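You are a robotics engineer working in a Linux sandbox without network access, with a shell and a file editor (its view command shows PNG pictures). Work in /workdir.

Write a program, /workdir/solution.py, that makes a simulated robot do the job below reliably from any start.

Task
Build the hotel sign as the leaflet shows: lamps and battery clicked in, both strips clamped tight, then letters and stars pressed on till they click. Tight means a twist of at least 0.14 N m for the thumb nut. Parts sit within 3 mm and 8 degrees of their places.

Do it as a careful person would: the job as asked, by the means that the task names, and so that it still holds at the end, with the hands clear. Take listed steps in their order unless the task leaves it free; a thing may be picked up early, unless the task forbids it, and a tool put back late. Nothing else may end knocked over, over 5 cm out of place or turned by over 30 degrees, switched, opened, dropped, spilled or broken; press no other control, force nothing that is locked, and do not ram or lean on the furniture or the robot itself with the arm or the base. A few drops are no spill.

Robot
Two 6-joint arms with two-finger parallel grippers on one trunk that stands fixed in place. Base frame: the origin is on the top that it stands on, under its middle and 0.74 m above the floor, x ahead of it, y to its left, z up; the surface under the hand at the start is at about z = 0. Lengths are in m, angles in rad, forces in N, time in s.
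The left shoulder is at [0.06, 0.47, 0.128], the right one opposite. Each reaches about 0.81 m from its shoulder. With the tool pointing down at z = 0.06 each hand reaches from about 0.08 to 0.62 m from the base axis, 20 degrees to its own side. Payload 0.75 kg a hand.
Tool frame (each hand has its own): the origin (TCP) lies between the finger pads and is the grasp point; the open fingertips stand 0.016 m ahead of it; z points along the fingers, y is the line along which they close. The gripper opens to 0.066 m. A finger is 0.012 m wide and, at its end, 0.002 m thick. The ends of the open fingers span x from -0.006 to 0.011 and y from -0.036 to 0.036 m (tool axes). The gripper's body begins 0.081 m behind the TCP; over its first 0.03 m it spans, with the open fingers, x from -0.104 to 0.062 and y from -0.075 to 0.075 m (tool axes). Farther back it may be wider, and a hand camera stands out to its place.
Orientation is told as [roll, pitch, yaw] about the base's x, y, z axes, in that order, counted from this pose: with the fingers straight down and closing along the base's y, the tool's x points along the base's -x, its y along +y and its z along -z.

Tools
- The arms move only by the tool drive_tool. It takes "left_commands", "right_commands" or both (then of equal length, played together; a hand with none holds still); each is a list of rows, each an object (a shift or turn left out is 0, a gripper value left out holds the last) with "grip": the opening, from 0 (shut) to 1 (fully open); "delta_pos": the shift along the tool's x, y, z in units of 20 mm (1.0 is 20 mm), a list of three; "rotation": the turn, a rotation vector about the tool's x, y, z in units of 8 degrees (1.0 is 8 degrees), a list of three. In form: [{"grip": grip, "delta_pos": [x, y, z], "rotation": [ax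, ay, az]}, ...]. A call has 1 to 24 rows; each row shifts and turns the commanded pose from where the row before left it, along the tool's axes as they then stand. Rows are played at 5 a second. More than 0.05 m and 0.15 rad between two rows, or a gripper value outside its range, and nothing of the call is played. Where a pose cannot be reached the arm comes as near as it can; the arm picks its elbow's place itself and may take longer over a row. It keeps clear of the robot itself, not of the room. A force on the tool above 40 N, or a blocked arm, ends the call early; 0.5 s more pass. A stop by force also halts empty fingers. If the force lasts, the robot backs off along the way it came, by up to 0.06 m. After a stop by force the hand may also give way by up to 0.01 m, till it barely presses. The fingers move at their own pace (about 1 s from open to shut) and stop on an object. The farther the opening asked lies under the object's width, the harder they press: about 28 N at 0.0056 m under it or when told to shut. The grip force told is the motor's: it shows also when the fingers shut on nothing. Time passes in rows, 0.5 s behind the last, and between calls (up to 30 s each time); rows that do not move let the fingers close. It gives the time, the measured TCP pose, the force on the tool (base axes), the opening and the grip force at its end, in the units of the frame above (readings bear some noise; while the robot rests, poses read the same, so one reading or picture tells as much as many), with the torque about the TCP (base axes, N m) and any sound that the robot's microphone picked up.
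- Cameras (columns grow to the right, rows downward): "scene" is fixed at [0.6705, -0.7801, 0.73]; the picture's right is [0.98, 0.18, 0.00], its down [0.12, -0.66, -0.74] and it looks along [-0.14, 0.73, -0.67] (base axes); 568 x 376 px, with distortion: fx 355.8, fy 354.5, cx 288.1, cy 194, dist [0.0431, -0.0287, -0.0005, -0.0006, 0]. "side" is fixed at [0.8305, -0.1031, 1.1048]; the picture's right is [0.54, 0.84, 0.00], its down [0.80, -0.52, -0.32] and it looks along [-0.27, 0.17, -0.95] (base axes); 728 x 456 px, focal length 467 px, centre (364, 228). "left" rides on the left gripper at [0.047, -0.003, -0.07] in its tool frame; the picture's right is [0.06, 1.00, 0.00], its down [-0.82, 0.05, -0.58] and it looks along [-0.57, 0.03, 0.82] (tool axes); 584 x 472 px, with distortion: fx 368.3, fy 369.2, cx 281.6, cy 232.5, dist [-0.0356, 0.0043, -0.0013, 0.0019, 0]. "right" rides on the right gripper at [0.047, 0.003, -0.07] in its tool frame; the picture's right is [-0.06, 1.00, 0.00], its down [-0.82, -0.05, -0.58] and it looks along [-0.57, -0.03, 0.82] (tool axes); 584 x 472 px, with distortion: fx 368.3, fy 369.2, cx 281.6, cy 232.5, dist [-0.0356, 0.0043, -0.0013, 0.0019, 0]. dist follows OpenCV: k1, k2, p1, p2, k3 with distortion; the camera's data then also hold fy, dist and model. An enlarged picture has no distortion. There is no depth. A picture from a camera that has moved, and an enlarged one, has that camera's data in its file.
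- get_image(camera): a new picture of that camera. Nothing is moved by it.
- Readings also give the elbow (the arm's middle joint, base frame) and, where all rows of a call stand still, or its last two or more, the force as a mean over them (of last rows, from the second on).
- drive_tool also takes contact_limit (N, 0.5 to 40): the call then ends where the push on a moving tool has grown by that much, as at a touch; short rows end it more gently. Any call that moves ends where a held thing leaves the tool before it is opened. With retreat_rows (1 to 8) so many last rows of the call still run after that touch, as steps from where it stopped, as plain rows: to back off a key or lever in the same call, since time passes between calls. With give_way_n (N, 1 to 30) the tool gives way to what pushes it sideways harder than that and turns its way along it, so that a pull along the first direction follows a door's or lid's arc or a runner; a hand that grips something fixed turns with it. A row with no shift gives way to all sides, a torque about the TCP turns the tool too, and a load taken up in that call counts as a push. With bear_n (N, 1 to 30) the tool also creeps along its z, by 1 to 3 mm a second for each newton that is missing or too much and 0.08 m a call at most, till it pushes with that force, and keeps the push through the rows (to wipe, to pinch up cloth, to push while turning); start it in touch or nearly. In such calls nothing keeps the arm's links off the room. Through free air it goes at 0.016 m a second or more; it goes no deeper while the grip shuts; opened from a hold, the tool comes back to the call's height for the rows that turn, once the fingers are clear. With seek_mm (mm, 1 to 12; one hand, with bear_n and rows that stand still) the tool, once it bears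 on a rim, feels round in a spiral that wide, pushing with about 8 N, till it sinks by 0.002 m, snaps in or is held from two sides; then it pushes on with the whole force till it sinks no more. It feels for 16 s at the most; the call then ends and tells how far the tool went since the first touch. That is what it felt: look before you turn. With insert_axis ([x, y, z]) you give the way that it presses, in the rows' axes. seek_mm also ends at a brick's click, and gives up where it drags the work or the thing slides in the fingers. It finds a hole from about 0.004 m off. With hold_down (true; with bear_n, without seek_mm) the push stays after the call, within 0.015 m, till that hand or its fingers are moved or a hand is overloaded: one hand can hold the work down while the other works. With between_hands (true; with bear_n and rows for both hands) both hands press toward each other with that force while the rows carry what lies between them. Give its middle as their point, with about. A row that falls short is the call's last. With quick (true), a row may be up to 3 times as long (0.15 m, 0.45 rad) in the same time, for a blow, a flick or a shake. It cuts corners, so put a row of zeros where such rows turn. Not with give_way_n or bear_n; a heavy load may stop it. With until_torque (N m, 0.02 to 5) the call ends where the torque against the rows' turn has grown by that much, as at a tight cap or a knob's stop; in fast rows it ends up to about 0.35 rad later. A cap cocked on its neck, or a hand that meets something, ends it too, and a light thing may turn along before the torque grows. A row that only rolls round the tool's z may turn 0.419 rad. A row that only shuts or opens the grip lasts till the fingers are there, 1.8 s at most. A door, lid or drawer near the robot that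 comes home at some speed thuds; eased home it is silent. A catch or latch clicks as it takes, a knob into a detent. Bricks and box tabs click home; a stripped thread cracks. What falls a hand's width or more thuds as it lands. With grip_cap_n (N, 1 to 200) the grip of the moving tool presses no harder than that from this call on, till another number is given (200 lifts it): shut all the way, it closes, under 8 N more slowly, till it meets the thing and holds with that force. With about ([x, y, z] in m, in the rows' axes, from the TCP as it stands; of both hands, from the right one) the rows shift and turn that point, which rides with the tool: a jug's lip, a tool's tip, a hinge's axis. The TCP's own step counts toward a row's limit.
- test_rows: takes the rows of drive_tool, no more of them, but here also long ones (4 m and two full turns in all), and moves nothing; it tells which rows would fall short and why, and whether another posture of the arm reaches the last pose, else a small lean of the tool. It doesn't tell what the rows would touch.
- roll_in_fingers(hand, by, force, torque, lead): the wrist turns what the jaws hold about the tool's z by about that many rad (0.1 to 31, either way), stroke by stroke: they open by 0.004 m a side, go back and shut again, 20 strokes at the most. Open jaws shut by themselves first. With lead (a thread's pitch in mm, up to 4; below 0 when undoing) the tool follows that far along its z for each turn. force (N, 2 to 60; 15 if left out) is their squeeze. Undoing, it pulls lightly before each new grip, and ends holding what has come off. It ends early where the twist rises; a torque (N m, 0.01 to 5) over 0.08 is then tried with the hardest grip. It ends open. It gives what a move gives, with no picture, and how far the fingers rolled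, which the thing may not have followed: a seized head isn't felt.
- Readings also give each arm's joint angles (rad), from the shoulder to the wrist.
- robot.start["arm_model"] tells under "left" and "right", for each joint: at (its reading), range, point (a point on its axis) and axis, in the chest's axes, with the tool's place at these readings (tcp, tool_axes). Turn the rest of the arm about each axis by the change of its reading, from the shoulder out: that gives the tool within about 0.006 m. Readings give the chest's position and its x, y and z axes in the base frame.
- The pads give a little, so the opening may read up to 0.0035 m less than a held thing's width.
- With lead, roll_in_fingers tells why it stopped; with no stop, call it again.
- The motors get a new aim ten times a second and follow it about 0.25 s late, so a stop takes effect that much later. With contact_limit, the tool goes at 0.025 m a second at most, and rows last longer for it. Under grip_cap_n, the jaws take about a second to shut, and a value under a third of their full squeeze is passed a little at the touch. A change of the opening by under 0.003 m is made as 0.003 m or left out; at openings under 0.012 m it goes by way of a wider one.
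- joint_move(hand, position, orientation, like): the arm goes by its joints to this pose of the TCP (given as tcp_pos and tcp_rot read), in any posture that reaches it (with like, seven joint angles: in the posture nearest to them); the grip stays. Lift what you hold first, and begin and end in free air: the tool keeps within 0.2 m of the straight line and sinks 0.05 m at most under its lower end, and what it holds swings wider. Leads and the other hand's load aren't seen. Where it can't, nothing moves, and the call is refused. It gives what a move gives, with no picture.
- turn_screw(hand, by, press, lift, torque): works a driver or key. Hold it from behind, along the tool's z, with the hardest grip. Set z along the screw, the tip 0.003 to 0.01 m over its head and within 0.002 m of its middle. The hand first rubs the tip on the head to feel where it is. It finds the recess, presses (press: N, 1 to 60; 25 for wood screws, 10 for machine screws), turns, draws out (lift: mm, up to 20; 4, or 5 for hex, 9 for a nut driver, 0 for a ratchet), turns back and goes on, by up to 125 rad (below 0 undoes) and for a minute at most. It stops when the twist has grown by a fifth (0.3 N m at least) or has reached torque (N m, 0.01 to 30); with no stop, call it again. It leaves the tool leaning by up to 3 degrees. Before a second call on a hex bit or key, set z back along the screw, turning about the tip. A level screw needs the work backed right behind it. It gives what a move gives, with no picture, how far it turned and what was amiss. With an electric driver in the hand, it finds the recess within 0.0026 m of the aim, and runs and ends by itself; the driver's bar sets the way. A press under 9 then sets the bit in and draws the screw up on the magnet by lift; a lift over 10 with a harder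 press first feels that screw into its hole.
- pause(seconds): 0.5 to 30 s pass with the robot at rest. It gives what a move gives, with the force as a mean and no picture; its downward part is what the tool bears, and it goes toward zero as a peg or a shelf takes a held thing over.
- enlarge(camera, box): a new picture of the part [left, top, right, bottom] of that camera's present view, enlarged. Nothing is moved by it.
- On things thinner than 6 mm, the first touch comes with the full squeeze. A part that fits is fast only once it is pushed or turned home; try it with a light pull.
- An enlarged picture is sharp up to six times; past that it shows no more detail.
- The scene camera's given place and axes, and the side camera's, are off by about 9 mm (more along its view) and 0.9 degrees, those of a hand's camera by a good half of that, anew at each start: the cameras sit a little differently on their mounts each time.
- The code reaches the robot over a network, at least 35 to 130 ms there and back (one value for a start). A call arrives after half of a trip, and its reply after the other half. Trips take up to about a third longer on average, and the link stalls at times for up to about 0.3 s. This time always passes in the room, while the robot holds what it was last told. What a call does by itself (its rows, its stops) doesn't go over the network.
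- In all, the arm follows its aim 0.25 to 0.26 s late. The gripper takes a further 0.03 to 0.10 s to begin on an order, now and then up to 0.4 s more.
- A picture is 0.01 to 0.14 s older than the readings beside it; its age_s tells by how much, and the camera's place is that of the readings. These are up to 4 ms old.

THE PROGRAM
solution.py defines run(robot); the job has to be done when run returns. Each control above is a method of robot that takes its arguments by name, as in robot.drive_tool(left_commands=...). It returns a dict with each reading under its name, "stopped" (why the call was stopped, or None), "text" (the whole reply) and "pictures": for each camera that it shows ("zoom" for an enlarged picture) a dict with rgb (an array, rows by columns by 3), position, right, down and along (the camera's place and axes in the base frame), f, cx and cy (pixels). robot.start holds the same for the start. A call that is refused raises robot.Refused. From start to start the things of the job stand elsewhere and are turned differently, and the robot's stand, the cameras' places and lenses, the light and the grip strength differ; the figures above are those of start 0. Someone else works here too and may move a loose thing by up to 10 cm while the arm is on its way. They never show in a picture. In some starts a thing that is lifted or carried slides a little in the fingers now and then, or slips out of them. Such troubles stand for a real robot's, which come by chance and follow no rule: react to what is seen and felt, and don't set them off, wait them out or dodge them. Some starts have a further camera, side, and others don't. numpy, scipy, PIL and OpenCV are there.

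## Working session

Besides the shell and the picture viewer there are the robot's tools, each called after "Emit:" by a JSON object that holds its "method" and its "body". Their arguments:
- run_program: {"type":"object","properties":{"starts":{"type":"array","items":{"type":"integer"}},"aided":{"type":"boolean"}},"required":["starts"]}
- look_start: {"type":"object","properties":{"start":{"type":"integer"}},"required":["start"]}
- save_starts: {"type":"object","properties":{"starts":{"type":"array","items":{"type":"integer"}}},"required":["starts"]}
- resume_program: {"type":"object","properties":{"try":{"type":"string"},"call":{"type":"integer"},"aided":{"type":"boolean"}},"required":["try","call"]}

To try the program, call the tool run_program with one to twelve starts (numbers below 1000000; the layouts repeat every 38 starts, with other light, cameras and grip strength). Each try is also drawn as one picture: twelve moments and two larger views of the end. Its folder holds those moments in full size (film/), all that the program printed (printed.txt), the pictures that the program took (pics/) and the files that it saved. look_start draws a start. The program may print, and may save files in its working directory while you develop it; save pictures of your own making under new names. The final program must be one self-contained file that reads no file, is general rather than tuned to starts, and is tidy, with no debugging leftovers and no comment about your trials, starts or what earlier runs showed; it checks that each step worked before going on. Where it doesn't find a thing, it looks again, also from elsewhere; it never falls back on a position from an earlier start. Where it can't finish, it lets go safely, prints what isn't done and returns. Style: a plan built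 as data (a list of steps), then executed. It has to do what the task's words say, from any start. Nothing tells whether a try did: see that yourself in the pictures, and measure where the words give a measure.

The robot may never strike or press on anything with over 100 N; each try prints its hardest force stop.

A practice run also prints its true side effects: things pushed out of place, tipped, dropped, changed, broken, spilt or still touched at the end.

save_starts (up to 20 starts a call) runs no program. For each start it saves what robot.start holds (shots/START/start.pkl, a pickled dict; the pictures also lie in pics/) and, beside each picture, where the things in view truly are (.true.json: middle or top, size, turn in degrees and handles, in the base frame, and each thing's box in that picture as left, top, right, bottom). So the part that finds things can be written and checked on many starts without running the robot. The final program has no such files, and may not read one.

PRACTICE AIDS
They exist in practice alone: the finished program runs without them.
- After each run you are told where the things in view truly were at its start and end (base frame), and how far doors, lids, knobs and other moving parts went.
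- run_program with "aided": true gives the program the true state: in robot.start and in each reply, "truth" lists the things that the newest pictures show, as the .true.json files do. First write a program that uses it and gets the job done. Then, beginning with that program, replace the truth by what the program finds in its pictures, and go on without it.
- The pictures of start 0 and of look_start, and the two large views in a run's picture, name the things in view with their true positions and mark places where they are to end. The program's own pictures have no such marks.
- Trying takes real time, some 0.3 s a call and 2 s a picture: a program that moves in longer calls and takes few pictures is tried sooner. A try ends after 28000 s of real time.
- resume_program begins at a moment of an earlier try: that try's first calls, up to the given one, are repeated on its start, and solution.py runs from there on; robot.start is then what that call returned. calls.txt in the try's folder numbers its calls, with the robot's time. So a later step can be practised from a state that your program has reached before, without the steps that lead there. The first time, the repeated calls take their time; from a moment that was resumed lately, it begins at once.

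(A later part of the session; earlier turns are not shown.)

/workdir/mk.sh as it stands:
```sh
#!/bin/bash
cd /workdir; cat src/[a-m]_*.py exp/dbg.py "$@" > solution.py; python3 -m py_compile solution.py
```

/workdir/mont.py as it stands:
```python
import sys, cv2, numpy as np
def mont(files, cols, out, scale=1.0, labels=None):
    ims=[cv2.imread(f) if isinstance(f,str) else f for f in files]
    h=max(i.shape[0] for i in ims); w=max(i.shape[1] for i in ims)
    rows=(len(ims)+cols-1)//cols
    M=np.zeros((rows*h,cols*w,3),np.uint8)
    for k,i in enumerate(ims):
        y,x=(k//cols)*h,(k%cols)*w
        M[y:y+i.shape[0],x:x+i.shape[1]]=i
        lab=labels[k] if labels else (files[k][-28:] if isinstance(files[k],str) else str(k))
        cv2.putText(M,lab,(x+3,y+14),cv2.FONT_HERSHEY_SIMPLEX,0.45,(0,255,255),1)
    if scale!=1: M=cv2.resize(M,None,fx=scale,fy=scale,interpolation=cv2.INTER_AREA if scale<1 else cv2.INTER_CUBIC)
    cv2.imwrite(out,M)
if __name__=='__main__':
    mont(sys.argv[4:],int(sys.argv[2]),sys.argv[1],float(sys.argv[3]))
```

View /workdir/tmp/m.png

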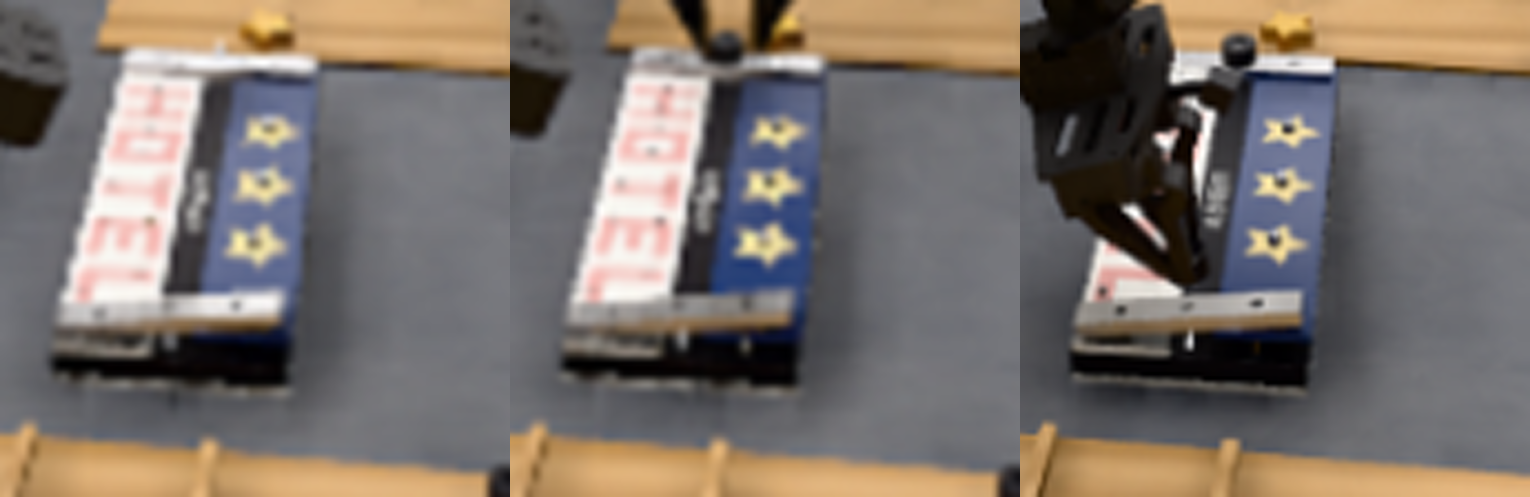

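```bash
cd /workdir && sed -n '490,514p;622,639p' runs/021_start5/log.txt | sed 's/  */ /g' | cut -c1-200;  python3 mont.py tmp/m.png 3 0.9 runs/021_start5/v{150,152,153,198,199,200}_*.jpg
```

```text
 r inch #463 t 506.6 tip [505.6 -18.7 41.4] dq [ 0 3 -23 3 7 12] lag [ 0 -22 -3 2 0 1] F [5.6 4.5 0.1] Mz 0.06 w 49.3 30.4 
 sight 0.78 rel [-0.9 0.7 18.5 -0.2 -0.3 -0.2] K [ 3.1 0.1 16.5] case 0.89 [470. -20.8 -0.1 -88.5 0.1] v142
 r inch #465 t 508.0 tip [503.9 -21. 40.8] dq [ 0 0 -1 -7 14 0] lag [ 0 -19 11 4 -12 -7] F [-5.8 -3.8 0.6] Mz -0.04 w 49.3 29.7 
 sight 0.77 rel [ 1.7 -1.1 17. -0.4 -0.8 0.1] K [ 3.1 0.1 16.5] case 0.88 [469.9 -20.7 0.1 -88.4 0.2] v143
 r inch #467 t 509.5 tip [504.7 -19.2 40. ] dq [ 0 2 0 7 -9 -5] lag [ 0 -21 11 4 -17 -4] F [-11.9 -8.3 -0.1] Mz 0.05 w 49.3 30.0 
 sight 0.78 rel [ 0.2 -0.3 16.7 -0.1 -0.3 0.1] K [ 3.1 0.1 16.5] case 0.89 [470. -20.4 0. -88.4 0.2] v144
 r inch #469 t 511.1 tip [507.7 -18.9 34.3] dq [ -4 -2 27 12 -38 -9] lag [ 4 -17 23 -1 -21 -16] F [ 7.4 4.1 12.1] Mz 0.05 w 49.3 29.7 
 sight 0.77 rel [-1. 2.6 12. 0.3 -0.7 -0.4] K [ 3.1 0.1 16.4] case 0.83 [470.1 -20.9 -0.3 -88.7 0.4] v145
 sight 0.77 rel [-1.2 2.7 12.2 0.4 -0.8 -0.3] K [ 3.1 0.1 16.3] case 0.84 [470. -21. -0.3 -88.8 0.5] v146
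 r inch #472 t 513.0 tip [505.2 -19.8 35.2] dq [ 2 -2 0 -5 12 2] lag [ -2 -17 -4 -1 5 7] F [-9.3 -6. -1.7] Mz -0.04 w 49.3 30.3 
 sight 0.78 rel [ 0.7 0.4 11.3 -0.2 -0. -0.4] K [ 3.2 0.1 16.3] case 0.84 [469.9 -20.6 0.2 -88.4 0.2] v147
 r inch #474 t 514.5 tip [502.9 -20.2 38.7] dq [ 0 0 -14 2 25 3] lag [ 0 -19 -7 1 -2 5] F [-11.8 -8.7 -1.8] Mz -0.09 w 49.3 30.4 
 sight 0.78 rel [ 1. -1.7 15.8 -0.5 -0.2 0.1] K [ 3.2 0.1 16.3] case 0.89 [469.6 -20.5 -0.1 -88.4 0.2] v148
 r inch #476 t 516.0 tip [506.6 -18.2 43. ] dq [ 0 0 -12 -2 -7 2] lag [ 0 -19 3 3 -7 -3] F [0.8 0.7 2.5] Mz 0.07 w 49.3 30.4 
 sight 0.78 rel [-1.3 1.8 19.6 0.3 0.2 -0.1] K [ 3.1 0.1 16.3] case 0.89 [469.8 -20.8 0.1 -88.5 0.1] v149
 r inch #478 t 517.5 tip [502.9 -20.5 35.1] dq [ 0 2 19 2 0 0] lag [ 0 -21 1 1 2 -3] F [10.9 7.8 6.4] Mz 0.13 w 49.3 29.8 
 sight 0.78 rel [ 1.6 -1.7 12.3 -0.7 -0.7 -0.1] K [ 3.1 0.1 16.3] case 0.85 [469.7 -20.3 -0.2 -88.4 0.2] v150
 r inch #480 t 519.0 tip [504.8 -19.5 43.2] dq [ 0 -2 -22 -4 14 7] lag [ 0 -17 -4 5 -4 -4] F [0.6 0.7 0.1] Mz 0.08 w 49.3 30.3 
 sight 0.78 rel [ 0.2 -0.1 20. -0.3 -0.7 -0.1] K [ 3.1 0.1 16.3] case 0.90 [469.9 -20.6 0. -88.5 0. ] v151
 r inch #482 t 520.4 tip [504.9 -19.9 26.4] dq [ 0 4 49 7 -54 -31] lag [ 0 -23 9 7 -12 -4] F [4.1 2.8 1.2] Mz 0.15 w 49.3 29.9 
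 sight 0.78 rel [ 0.2 0.6 4.7 0.2 -0.5 0.2] K [ 3.1 0.1 16.3] case 0.80 [469.6 -20.7 -0.6 -88.6 0.1] v152
 r glide #484 t 521.7 tip [505.5 -19.6 27. ] dq [-2 -2 7 7 -7 -6] lag [ -2 -36 15 8 -14 -6] F [-3.3 -2.3 -1.5] Mz -0.03 w 49.3 30.1 
 r grip #485 t 522.8 tip [506.1 -19.3 24.9] dq [ -2 0 10 9 -13 -8] lag [ 0 -36 5 -1 -1 2] F [7.3 5.4 0.9] Mz 0.08 w 65.2 0.1 
 r glide #486 t 523.8 tip [505.2 -30.6 61.4] dq [-15 -45 -40 -14 103 31] lag [ -2 -52 -11 -3 9 12] F [ 8.6 6.6 -2.4] Mz -0.07 w 65.2 0.2 
 KEPT star strip [ 0. 35.3 22. 0. 0. ] v153
 sight 0.86 rel [ 1.4 -0.7 39.1 -0. 0.2 -0. ] K [ 3.5 0. 15.4] case 0.96 [469.6 -20.1 0. -88.7 0.1] v193
 r glide #588 t 620.9 tip [ 472.8 -153. 52. ] dq [ 0 14 23 -3 -34 -2] lag [ 5 0 -8 -2 1 8] F [1.2 1.1 3.4] Mz 0.02 w 18.7 29.5 
 sight 0.86 rel [ 2.3 -0.5 25.2 -0. 0. 0. ] K [ 3.7 0. 15.2] case 0.94 [469.6 -19.8 -0.1 -88.6 0.1] v194
 r inch #590 t 622.4 tip [ 473.7 -151.6 49.4] dq [ 0 0 9 3 -19 0] lag [ 0 -22 -11 6 4 1] F [5.9 3.8 1.5] Mz 0.01 w 18.7 29.3 
 sight 0.87 rel [ 0.6 0.8 22.9 0.3 0.5 -0. ] K [ 3.8 0. 15.1] case 0.94 [469.5 -20.1 -0. -88.6 0. ] v195
 r inch #592 t 623.8 tip [ 471.8 -150.7 48.8] dq [0 0 2 9 2 0] lag [ 0 -22 -25 1 13 0] F [-4. -1.6 -3.4] Mz 0.01 w 18.7 29.8 
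 sight 0.87 rel [-0.5 -0.7 22.9 -0.1 0.8 -0.1] K [ 3.8 0. 15.2] case 0.94 [469.1 -20.2 -0.3 -88.6 0.1] v196
 r inch #594 t 625.3 tip [ 474.2 -150.7 53. ] dq [ 0 0 -13 -7 9 0] lag [ 0 -22 -15 1 7 -1] F [-5.4 -3.9 -2.6] Mz 0.0 w 18.7 30.1 
 sight 0.86 rel [ 0.1 0.9 26.3 0.3 0.7 0. ] K [ 3.8 0. 15.2] case 0.96 [469.8 -19.7 -0.1 -88.6 0.1] v197
 r inch #596 t 626.8 tip [ 473.6 -150.7 49.8] dq [ 0 0 11 2 -12 0] lag [ 0 -22 -8 5 4 -2] F [4.3 3.4 0.2] Mz 0.02 w 18.7 29.4 
 sight 0.87 rel [-0.3 0.7 23.5 0.3 0.8 -0. ] K [ 3.8 0. 15.1] case 0.95 [469.5 -20. -0.1 -88.6 0. ] v198
 r inch #598 t 628.2 tip [ 473.3 -150.3 41.6] dq [ -1 0 29 5 -39 -1] lag [ 1 -22 0 2 -3 -1] F [4.5 4. 1.6] Mz 0.02 w 18.7 29.8 
 sight 0.86 rel [-0.2 0.1 14.8 0.6 1.3 -0.2] K [ 3.9 0. 15.1] case 0.93 [469.7 -19.7 0.1 -88.6 0.1] v199
 r glide #600 t 629.8 tip [ 472.6 -150. 25.5] dq [ 7 35 -8 -14 -3 7] lag [ 0 -6 -11 -1 0 2] F [-10.5 -7.2 0.1] Mz -0.04 w 18.7 30.4 
 r grip #601 t 630.8 tip [ 472.8 -150.3 25.5] dq [ 0 0 0 -2 0 0] lag [ 0 -6 -11 1 0 2] F [-7.8 -6.2 -0.1] Mz -0.04 w 34.9 0.1 
 r glide #602 t 632.0 tip [ 472.2 -150.8 70.8] dq [ 0 -39 -86 0 132 0] lag [ 0 -48 -13 1 7 2] F [ 1.5 0.3 -5. ] Mz 0.03 w 34.9 0.1 
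 r grip #603 t 633.2 tip [ 472.7 -151.2 73.7] dq [ 0 -5 -1 -3 2 0] lag [ 0 -43 -12 4 5 2] F [ 6.5 4.9 -1.8] Mz 0.0 w 65.9 0.0 
 KEPT bar [130.7 0.4 27. 0.1 0. ] v200
```

View /workdir/tmp/m.png

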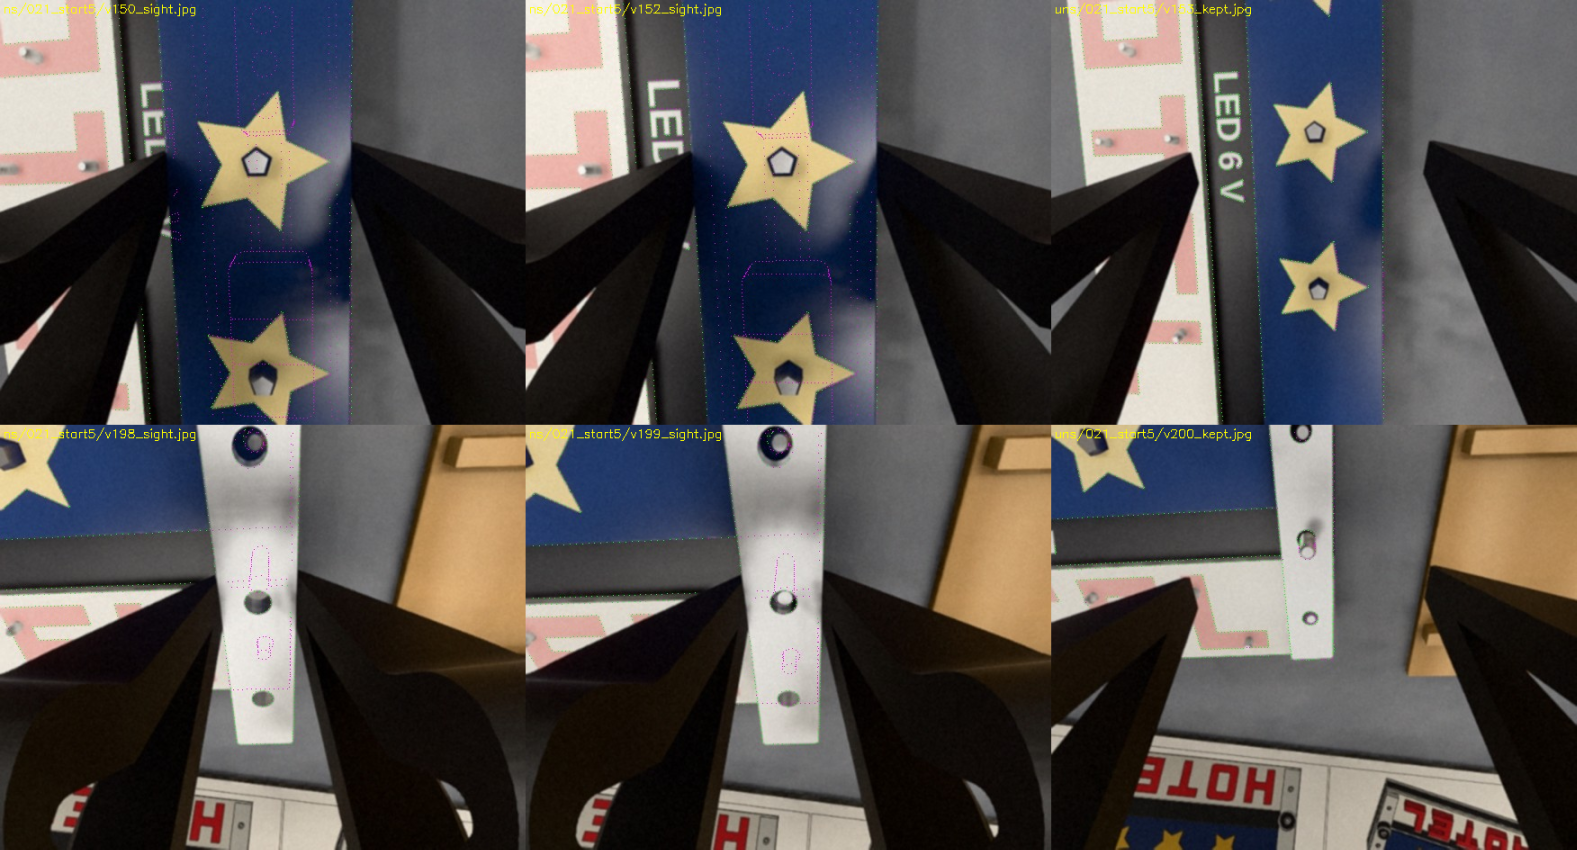

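```bash
cd /workdir && ls runs/021_start5/film; sed -n '1342,1390p' runs/021_start5/log.txt | grep sight | sed 's/  */ /g' | cut -c1-160; sed -n '655,662p' runs/021_start5/calls.txt | cut -c1-200; echo; sed -n '655,662p' runs/022_start5/calls.txt | cut -c1-200; head -5 runs/022_start5/calls.txt | cut -c1-200; ls runs/021_start5/pics | sort -n | sed -n '395,402p'
```

```text
00_0s.png
01_68s.png
02_114s.png
03_183s.png
04_287s.png
05_444s.png
06_676s.png
07_833s.png
08_1025s.png
09_1261s.png
10_1555s.png
11_1835s.png
 sight 0.75 rel [ 5.1 -5.6 65.3 -0.3 -0.4 0.4] K [ 3.9 0.3 18.9] case 0.71 [517.4 235.1 0.2 64.6 0.7] v270
 sight 0.73 rel [ 0.4 -0.5 32.1 -0.3 -0.4 0.1] K [ 3.9 0.3 18.8] case 0.80 [517.8 235.9 0.2 64.6 0.5] v271
 sight 0.71 rel [ 0.6 0.6 18.3 -0.1 0.1 -0.2] K [ 3.9 0.3 18.9] case 0.78 [518.1 235.7 0.4 64.5 0.4] v272
 sight 0.70 rel [ 0.7 0.4 14.8 -0.3 0.4 -0.1] K [ 3.8 0.3 18.9] case 0.77 [518. 236. 0.4 64.5 0.4] v273
 sight 0.74 rel [-0.2 0.1 8.5 -0.2 1.2 0. ] K [ 3.9 0.3 18.9] case 0.75 [518.1 236.2 0.4 64.5 0.4] v274
655 694.9 s drive_tool
656 696.3 s drive_tool
657 696.4 s get_image
658 702.1 s joint_move
659 702.2 s get_image
660 704.0 s drive_tool
661 704.1 s get_image
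662 705.8 s drive_tool

655 694.7 s drive_tool
656 696.1 s drive_tool
657 696.1 s get_image
658 704.9 s joint_move
659 704.9 s get_image
660 706.6 s drive_tool
661 706.7 s get_image
662 708.2 s drive_tool
1 2.2 s joint_move
2 4.7 s joint_move
3 4.8 s get_image
4 9.9 s joint_move
5 9.9 s get_image
593_left.json
593_left.png
595_left.json
595_left.png
597_left.json
597_left.png
598_left.json
598_left.png
```

```bash
cd /workdir && python3 - <<'E'
import cv2,numpy as np
ims=[cv2.imread('runs/'+f) for f in('021_start5/film/06_676s.png','022_start5/film/09_676s.png','021_start5/film/07_833s.png')]
h,w=ims[0].shape[:2]; print(h,w)
cv2.imwrite('tmp/m.png',np.hstack([cv2.resize(i[int(h*.42):int(h*.70),int(w*.44):int(w*.62)],None,fx=5*568/w,fy=5*568/w,interpolation=cv2.INTER_CUBIC) for i in ims]))
E
paste <(cut -d' ' -f1,2 runs/021_start5/calls.txt) <(cut -d' ' -f2 runs/022_start5/calls.txt) | awk 'NR%40==0 && NR<660' | tr '\n' ';'
```

```text
400 640
40 62.8	62.8;80 104.0	104.0;120 140.8	140.8;160 184.1	184.1;200 218.3	218.3;240 262.1	262.1;280 303.3	303.3;320 349.9	349.9;360 396.0	395.8;400 431.0	431.0;440 480.4	480.5;480 519.0	518.9;520 563.2	562.8;560 593.3	593.2;600 629.8	629.7;640 680.0	679.7;
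```

View /workdir/tmp/m.png

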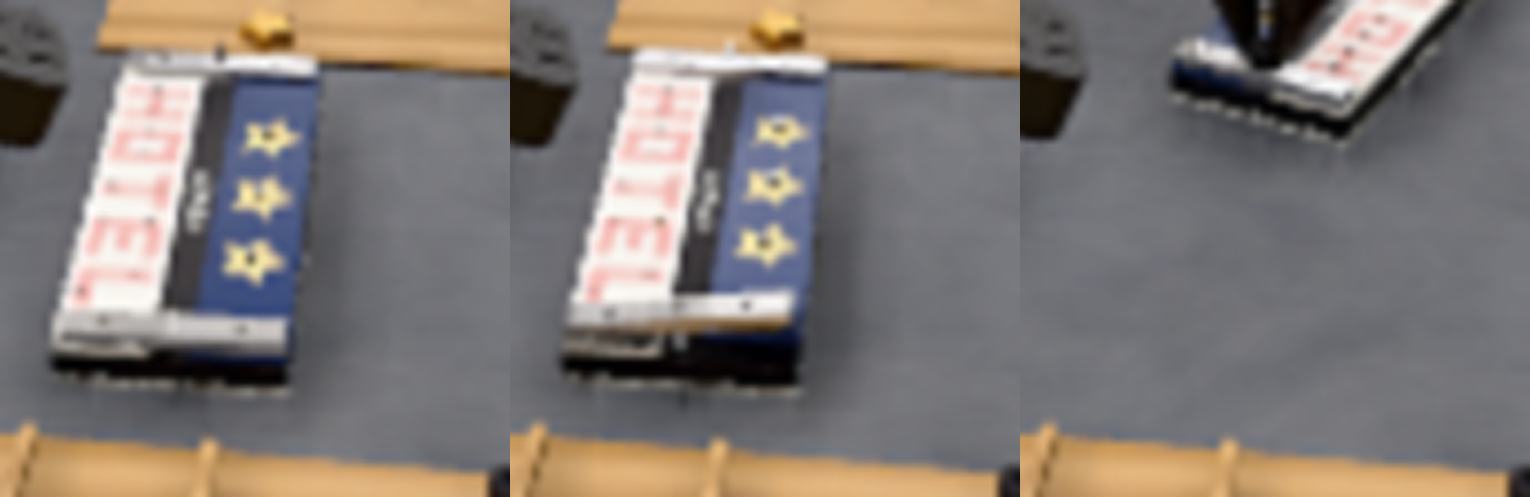

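```bash
cd /workdir && ./mk.sh exp/none.py
```

```text
(no output)
```

Emit:
{"method": "run_program", "body": {"starts": [5,27]}}

```text
start 5: the program ran to its end; ended at 505 s after 463 calls; force stops 1, the hardest at 43 N; side effects: none; picture: runs/023_start5/film.png
truly, at the start (base frame, m): light box case middle [0.527, 0.02, 0.024], turned 21.0 degrees; letter strip middle [0.53, -0.343, 0.022], turned 180.0 degrees; star strip middle [0.53, -0.425, 0.022], turned -180.0 degrees; clamp bar middle [0.46, -0.279, 0.02], turned 90.0 degrees; clamp bar middle [0.46, -0.227, 0.02], turned 90.0 degrees; lamp module middle [0.378, 0.213, 0.012], turned -24.0 degrees; lamp module middle [0.342, 0.416, 0.007], turned 164.0 degrees; lamp module middle [0.431, 0.362, 0.013], turned -44.0 degrees; lamp module middle [0.464, 0.426, 0.011], turned 31.0 degrees; battery pack middle [0.574, -0.273, 0.014], turned 147.0 degrees; thumb nut middle [0.65, -0.28, 0.013], turned 90.0 degrees; thumb nut middle [0.65, -0.228, 0.013], turned 90.0 degrees; h-shaped letter middle [0.58, 0.308, 0.013], turned 106.0 degrees; o-shaped letter middle [0.672, 0.19, 0.013], turned -74.0 degrees; t-shaped letter middle [0.666, 0.376, 0.013], turned -146.0 degrees; e-shaped letter middle [0.483, 0.279, 0.013], turned 51.0 degrees
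truly, at the end (base frame, m): light box case middle [0.491, -0.006, 0.024], turned -75.0 degrees; letter strip middle [0.457, -0.014, 0.028], turned -75.0 degrees; star strip middle [0.524, 0.002, 0.028], turned -75.0 degrees; clamp bar middle [0.451, -0.268, 0.02], turned 68.0 degrees; clamp bar middle [0.46, -0.226, 0.02], turned 90.0 degrees; lamp module middle [0.438, 0.058, 0.013], turned 105.0 degrees; lamp module middle [0.517, 0.031, 0.013], turned -76.0 degrees; lamp module middle [0.457, -0.015, 0.013], turned -75.0 degrees; lamp module middle [0.476, -0.089, 0.013], turned -76.0 degrees; battery pack middle [0.54, -0.058, 0.014], turned -75.0 degrees; thumb nut middle [0.65, -0.28, 0.013], turned 90.0 degrees; thumb nut middle [0.65, -0.228, 0.013], turned 90.0 degrees; h-shaped letter middle [0.58, 0.308, 0.013], turned 106.0 degrees; o-shaped letter middle [0.672, 0.19, 0.013], turned -74.0 degrees; t-shaped letter middle [0.666, 0.376, 0.013], turned -146.0 degrees; e-shaped letter middle [0.483, 0.279, 0.013], turned 51.0 degrees
click in the battery: the case can't be made out
lay on a clamp bar: no way is seen to bring the bar to its place
lay on a clamp bar: the bar lies badly in the fingers
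lay on a clamp bar: the bar has slipped out of the fingers
FAILED at 10 lay on a clamp bar

start 27: the program crashed; ended at 447 s after 384 calls; force stops 1, the hardest at 45 N; side effects: hotel word is still touched; picture: runs/023_start27/film.png
truly, at the start (base frame, m): light box case middle [0.548, 0.084, 0.024], turned 175.0 degrees; letter strip middle [0.53, -0.293, 0.022], turned 180.0 degrees; star strip middle [0.53, -0.375, 0.022], turned 180.0 degrees; clamp bar middle [0.429, -0.224, 0.019], turned 88.0 degrees; clamp bar middle [0.46, -0.177, 0.02], turned 90.0 degrees; lamp module middle [0.539, 0.211, 0.011], turned -105.0 degrees; lamp module middle [0.445, 0.359, 0.013], turned 101.0 degrees; lamp module middle [0.392, 0.348, 0.013], turned -31.0 degrees; lamp module middle [0.348, 0.409, 0.007], turned -2.0 degrees; battery pack middle [0.565, -0.172, 0.014], turned 161.0 degrees; thumb nut middle [0.65, -0.23, 0.013], turned 90.0 degrees; thumb nut middle [0.65, -0.178, 0.013], turned 90.0 degrees; h-shaped letter middle [0.603, 0.355, 0.013], turned 38.0 degrees; o-shaped letter middle [0.67, 0.28, 0.013], turned 7.0 degrees; t-shaped letter middle [0.642, 0.425, 0.013], turned 90.0 degrees; e-shaped letter middle [0.538, 0.317, 0.013], turned -8.0 degrees
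truly, at the end (base frame, m): light box case middle [0.477, 0.024, 0.024], turned -103.0 degrees; letter strip middle [0.441, 0.014, 0.113], turned -103.0 degrees; star strip middle [0.53, -0.375, 0.022], turned -180.0 degrees; clamp bar middle [0.429, -0.224, 0.019], turned 88.0 degrees; clamp bar middle [0.46, -0.177, 0.02], turned 90.0 degrees; lamp module middle [0.518, 0.045, 0.013], turned -104.0 degrees; lamp module middle [0.46, 0.106, 0.014], turned -104.0 degrees; lamp module middle [0.442, 0.032, 0.013], turned 77.0 degrees; lamp module middle [0.425, -0.042, 0.013], turned 77.0 degrees; battery pack middle [0.496, -0.045, 0.014], turned -103.0 degrees; thumb nut middle [0.65, -0.23, 0.013], turned 90.0 degrees; thumb nut middle [0.65, -0.178, 0.013], turned 90.0 degrees; h-shaped letter middle [0.604, 0.364, 0.013], turned 40.0 degrees; o-shaped letter middle [0.673, 0.29, 0.013], turned 8.0 degrees; t-shaped letter middle [0.641, 0.435, 0.013], turned 92.0 degrees; e-shaped letter middle [0.54, 0.324, 0.013], turned -6.0 degrees
click in a lamp: the case can't be made out
Traceback (most recent call last):
  File "solution.py", line 2259, in run
    if not perform(b,step,TRIES): print('FAILED at',k,step.title); log('FAILED'); return
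           ~~~~~~~^^^^^^^^^^^^^^
  File "solution.py", line 2113, in perform
    step.skill(builder, *step.arguments)
    ~~~~~~~~~~^^^^^^^^^^^^^^^^^^^^^^^^^^
  File "solution.py", line 2176, in g
    try: r=f(s,*a,**k)
           ~^^^^^^^^^^
  File "solution.py", line 1919, in lay
    self.enter(hand, seat, self.sink)
    ~~~~~~~~~~^^^^^^^^^^^^^^^^^^^^^^^
  File "solution.py", line 2176, in g
    try: r=f(s,*a,**k)
           ~^^^^^^^^^^
  File "solution.py", line 1860, in enter
    for height in (top + 0.02, top + 0.006) * (askew or not again):
                  ~~~~~~~~~~~~~~~~~~~~~~~~~~^~~~~~~~~~~~~~~~~~~~~~
TypeError: can't multiply sequence by non-int of type 'numpy.bool'
```

```bash
cd /workdir; grep -n "STEP\|!!!\|DRAG\|stopped" runs/023_start5/log.txt | sed 's/  */ /g' | cut -c1-260; echo; grep -n "STEP\|!!!\|DRAG\|stopped" runs/023_start27/log.txt | sed 's/  */ /g' | cut -c1-260
```

```text
1:STEP 0 look round call 0 t 0.0 cpu 1 MB 114
39:STEP 1 set the case within reach call 38 t 49.0 cpu 27 MB 212
40: DRAG [523 20 0 21 0] ('->', [543, 75, 0, -5, 0], 'left', [-132, 35, 13], 'lean', 0, 8)
53: DRAG [538 73 0 -5 0] ('->', [500, 19, 0, -16, 0], 'left', [57, 0, 14], 'lean', 37, 5)
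65: DRAG [510 28 0 -16 0] ('->', [577, 28, 0, -36, 0], 'left', [-132, 35, 13], 'lean', 0, 7)
78: DRAG [569 25 0 -37 0] ('->', [516, -44, 0, -72, 0], 'right', [132, -33, 15], 'lean', -37, 11)
97: DRAG [515 -43 0 -72 0] ('->', [465, 11, 0, -86, 0], 'right', [104, 0, 13], 'lean', 15, 6)
112: DRAG [473 2 0 -87 0] ('->', [466, 14, 0, -85, 0], 'left', [-132, -35, 13], 'lean', 0, 1)
125: DRAG [467 10 0 -86 0] None
126:STEP 2 click in a lamp call 131 t 160.3 cpu 41 MB 238
172:STEP 3 click in a lamp call 173 t 197.6 cpu 44 MB 238
207:STEP 4 click in a lamp call 204 t 225.8 cpu 46 MB 238
221:!!! REFUSED joint_move it found no way there; nothing moved
248:STEP 5 click in a lamp call 241 t 267.5 cpu 49 MB 238
281:STEP 6 set the case within reach call 270 t 297.4 cpu 52 MB 238
282: DRAG [467 11 0 -86 0] None
283:STEP 7 click in the battery call 270 t 297.4 cpu 53 MB 238
331: r bear #314 t 346.5 tip [506.6 -47.8 13.5] dq [ 1 -2 2 -9 -2 3] lag [ 0 -24 -4 0 0 0] F [7.4 4.9 2.9] Mz 0.14 w 27.0 30.0 stopped in row 2 (right hand): the force on the tool passed its limit at 43 N (the readings are from after the stop); the commanded p
336:!!! TROUBLE in sight the case can't be made out v100
385:STEP 8 lay on the letter strip call 362 t 398.1 cpu 60 MB 238
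398:!!! REFUSED joint_move it found no way there; nothing moved
414:STEP 9 lay on the star strip call 388 t 429.7 cpu 62 MB 238
442:STEP 10 lay on a clamp bar call 413 t 451.4 cpu 64 MB 238
444:!!! TROUBLE in pick no way is seen to bring the bar to its place v133
449: DRAG [455 -16 0 -87 0] ('->', [494, -5, 0, -75, 0], 'right', [95, -35, 23], 'lean', 8, 4)
462: DRAG [490 -4 0 -75 0] None
474:!!! TROUBLE in fetch the bar lies badly in the fingers v141
497: r jump #460 t 500.7 tip [ 450.3 -260.7 91.7] dq [ 118 98 -170 -156 243 576] lag [ 137 178 -409 766 16 4084] F [ 5.1 4.7 -0.3] Mz 0.05 w 0.0 23.6 stopped (right hand): the held thing left the tool; the commanded pose is now the measured one 
499:!!! TROUBLE in put the bar has slipped out of the fingers v147

1:STEP 0 look round call 0 t 0.0 cpu 1 MB 114
39:STEP 1 set the case within reach call 38 t 50.0 cpu 27 MB 205
40: DRAG [546 84 0 175 0] ('->', [509, 68, 0, -173, 0], 'left', [132, -35, 13], 'lean', 0, 4)
52: DRAG [ 515 81 0 -173 0] ('->', [517, 105, 0, -163, 0], 'left', [-132, -33, 16], 'lean', -40, 3)
68: DRAG [ 511 98 0 -163 0] None
69:STEP 2 click in a lamp call 67 t 91.2 cpu 33 MB 240
101:STEP 3 click in a lamp call 95 t 118.7 cpu 35 MB 240
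131:STEP 4 click in a lamp call 121 t 145.4 cpu 37 MB 240
164:STEP 5 click in a lamp call 150 t 174.2 cpu 39 MB 240
176:!!! REFUSED joint_move it found no way there; nothing moved
191: l bear #175 t 209.3 tip [548.4 73.7 13.4] dq [ -5 -2 -2 23 -2 -22] lag [ 0 -23 -4 0 0 0] F [-0.6 0.2 2.7] Mz 0.23 w 41.2 31.9 stopped in row 3 (left hand): the force on the tool passed its limit at 45 N (the readings are from after the stop); the commande
198:!!! TROUBLE in sight the case can't be made out v067
240:STEP 6 set the case within reach call 218 t 255.9 cpu 46 MB 240
241: DRAG [ 498 154 0 -174 0] ('->', [545, 116, 0, -174, 0], 'left', [-2, 0, 14], 'lean', -33, 4)
254: DRAG [ 534 120 0 -173 0] ('->', [545, 33, 0, -138, 0], 'right', [132, 34, 14], 'lean', 22, 11)
272: DRAG [ 538 41 0 -139 0] ('->', [474, 69, 0, -110, 0], 'left', [-132, 37, 15], 'lean', -37, 9)
291: DRAG [ 483 73 0 -110 0] ('->', [477, 44, 0, -108, 0], 'left', [-132, -35, 13], 'lean', 0, 2)
303: DRAG [ 484 56 0 -107 0] ('->', [452, 9, 0, -89, 0], 'left', [-132, -35, 13], 'lean', 0, 6)
316: DRAG [457 15 0 -88 0] ('->', [476, 26, 0, -98, 0], 'left', [-132, -35, 13], 'lean', 0, 3)
328: DRAG [468 25 0 -97 0] ('->', [475, 28, 0, -100, 0], 'left', [-132, -35, 13], 'lean', 0, 1)
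340: DRAG [ 471 26 0 -100 0] ('->', [478, 29, 0, -103, 0], 'left', [-132, -35, 13], 'lean', 0, 1)
352:STEP 7 click in the battery call 339 t 389.0 cpu 62 MB 241
366:!!! REFUSED joint_move it found no way there; nothing moved
384:STEP 8 lay on the letter strip call 367 t 423.1 cpu 63 MB 241
397:!!! REFUSED joint_move it found no way there; nothing moved
```

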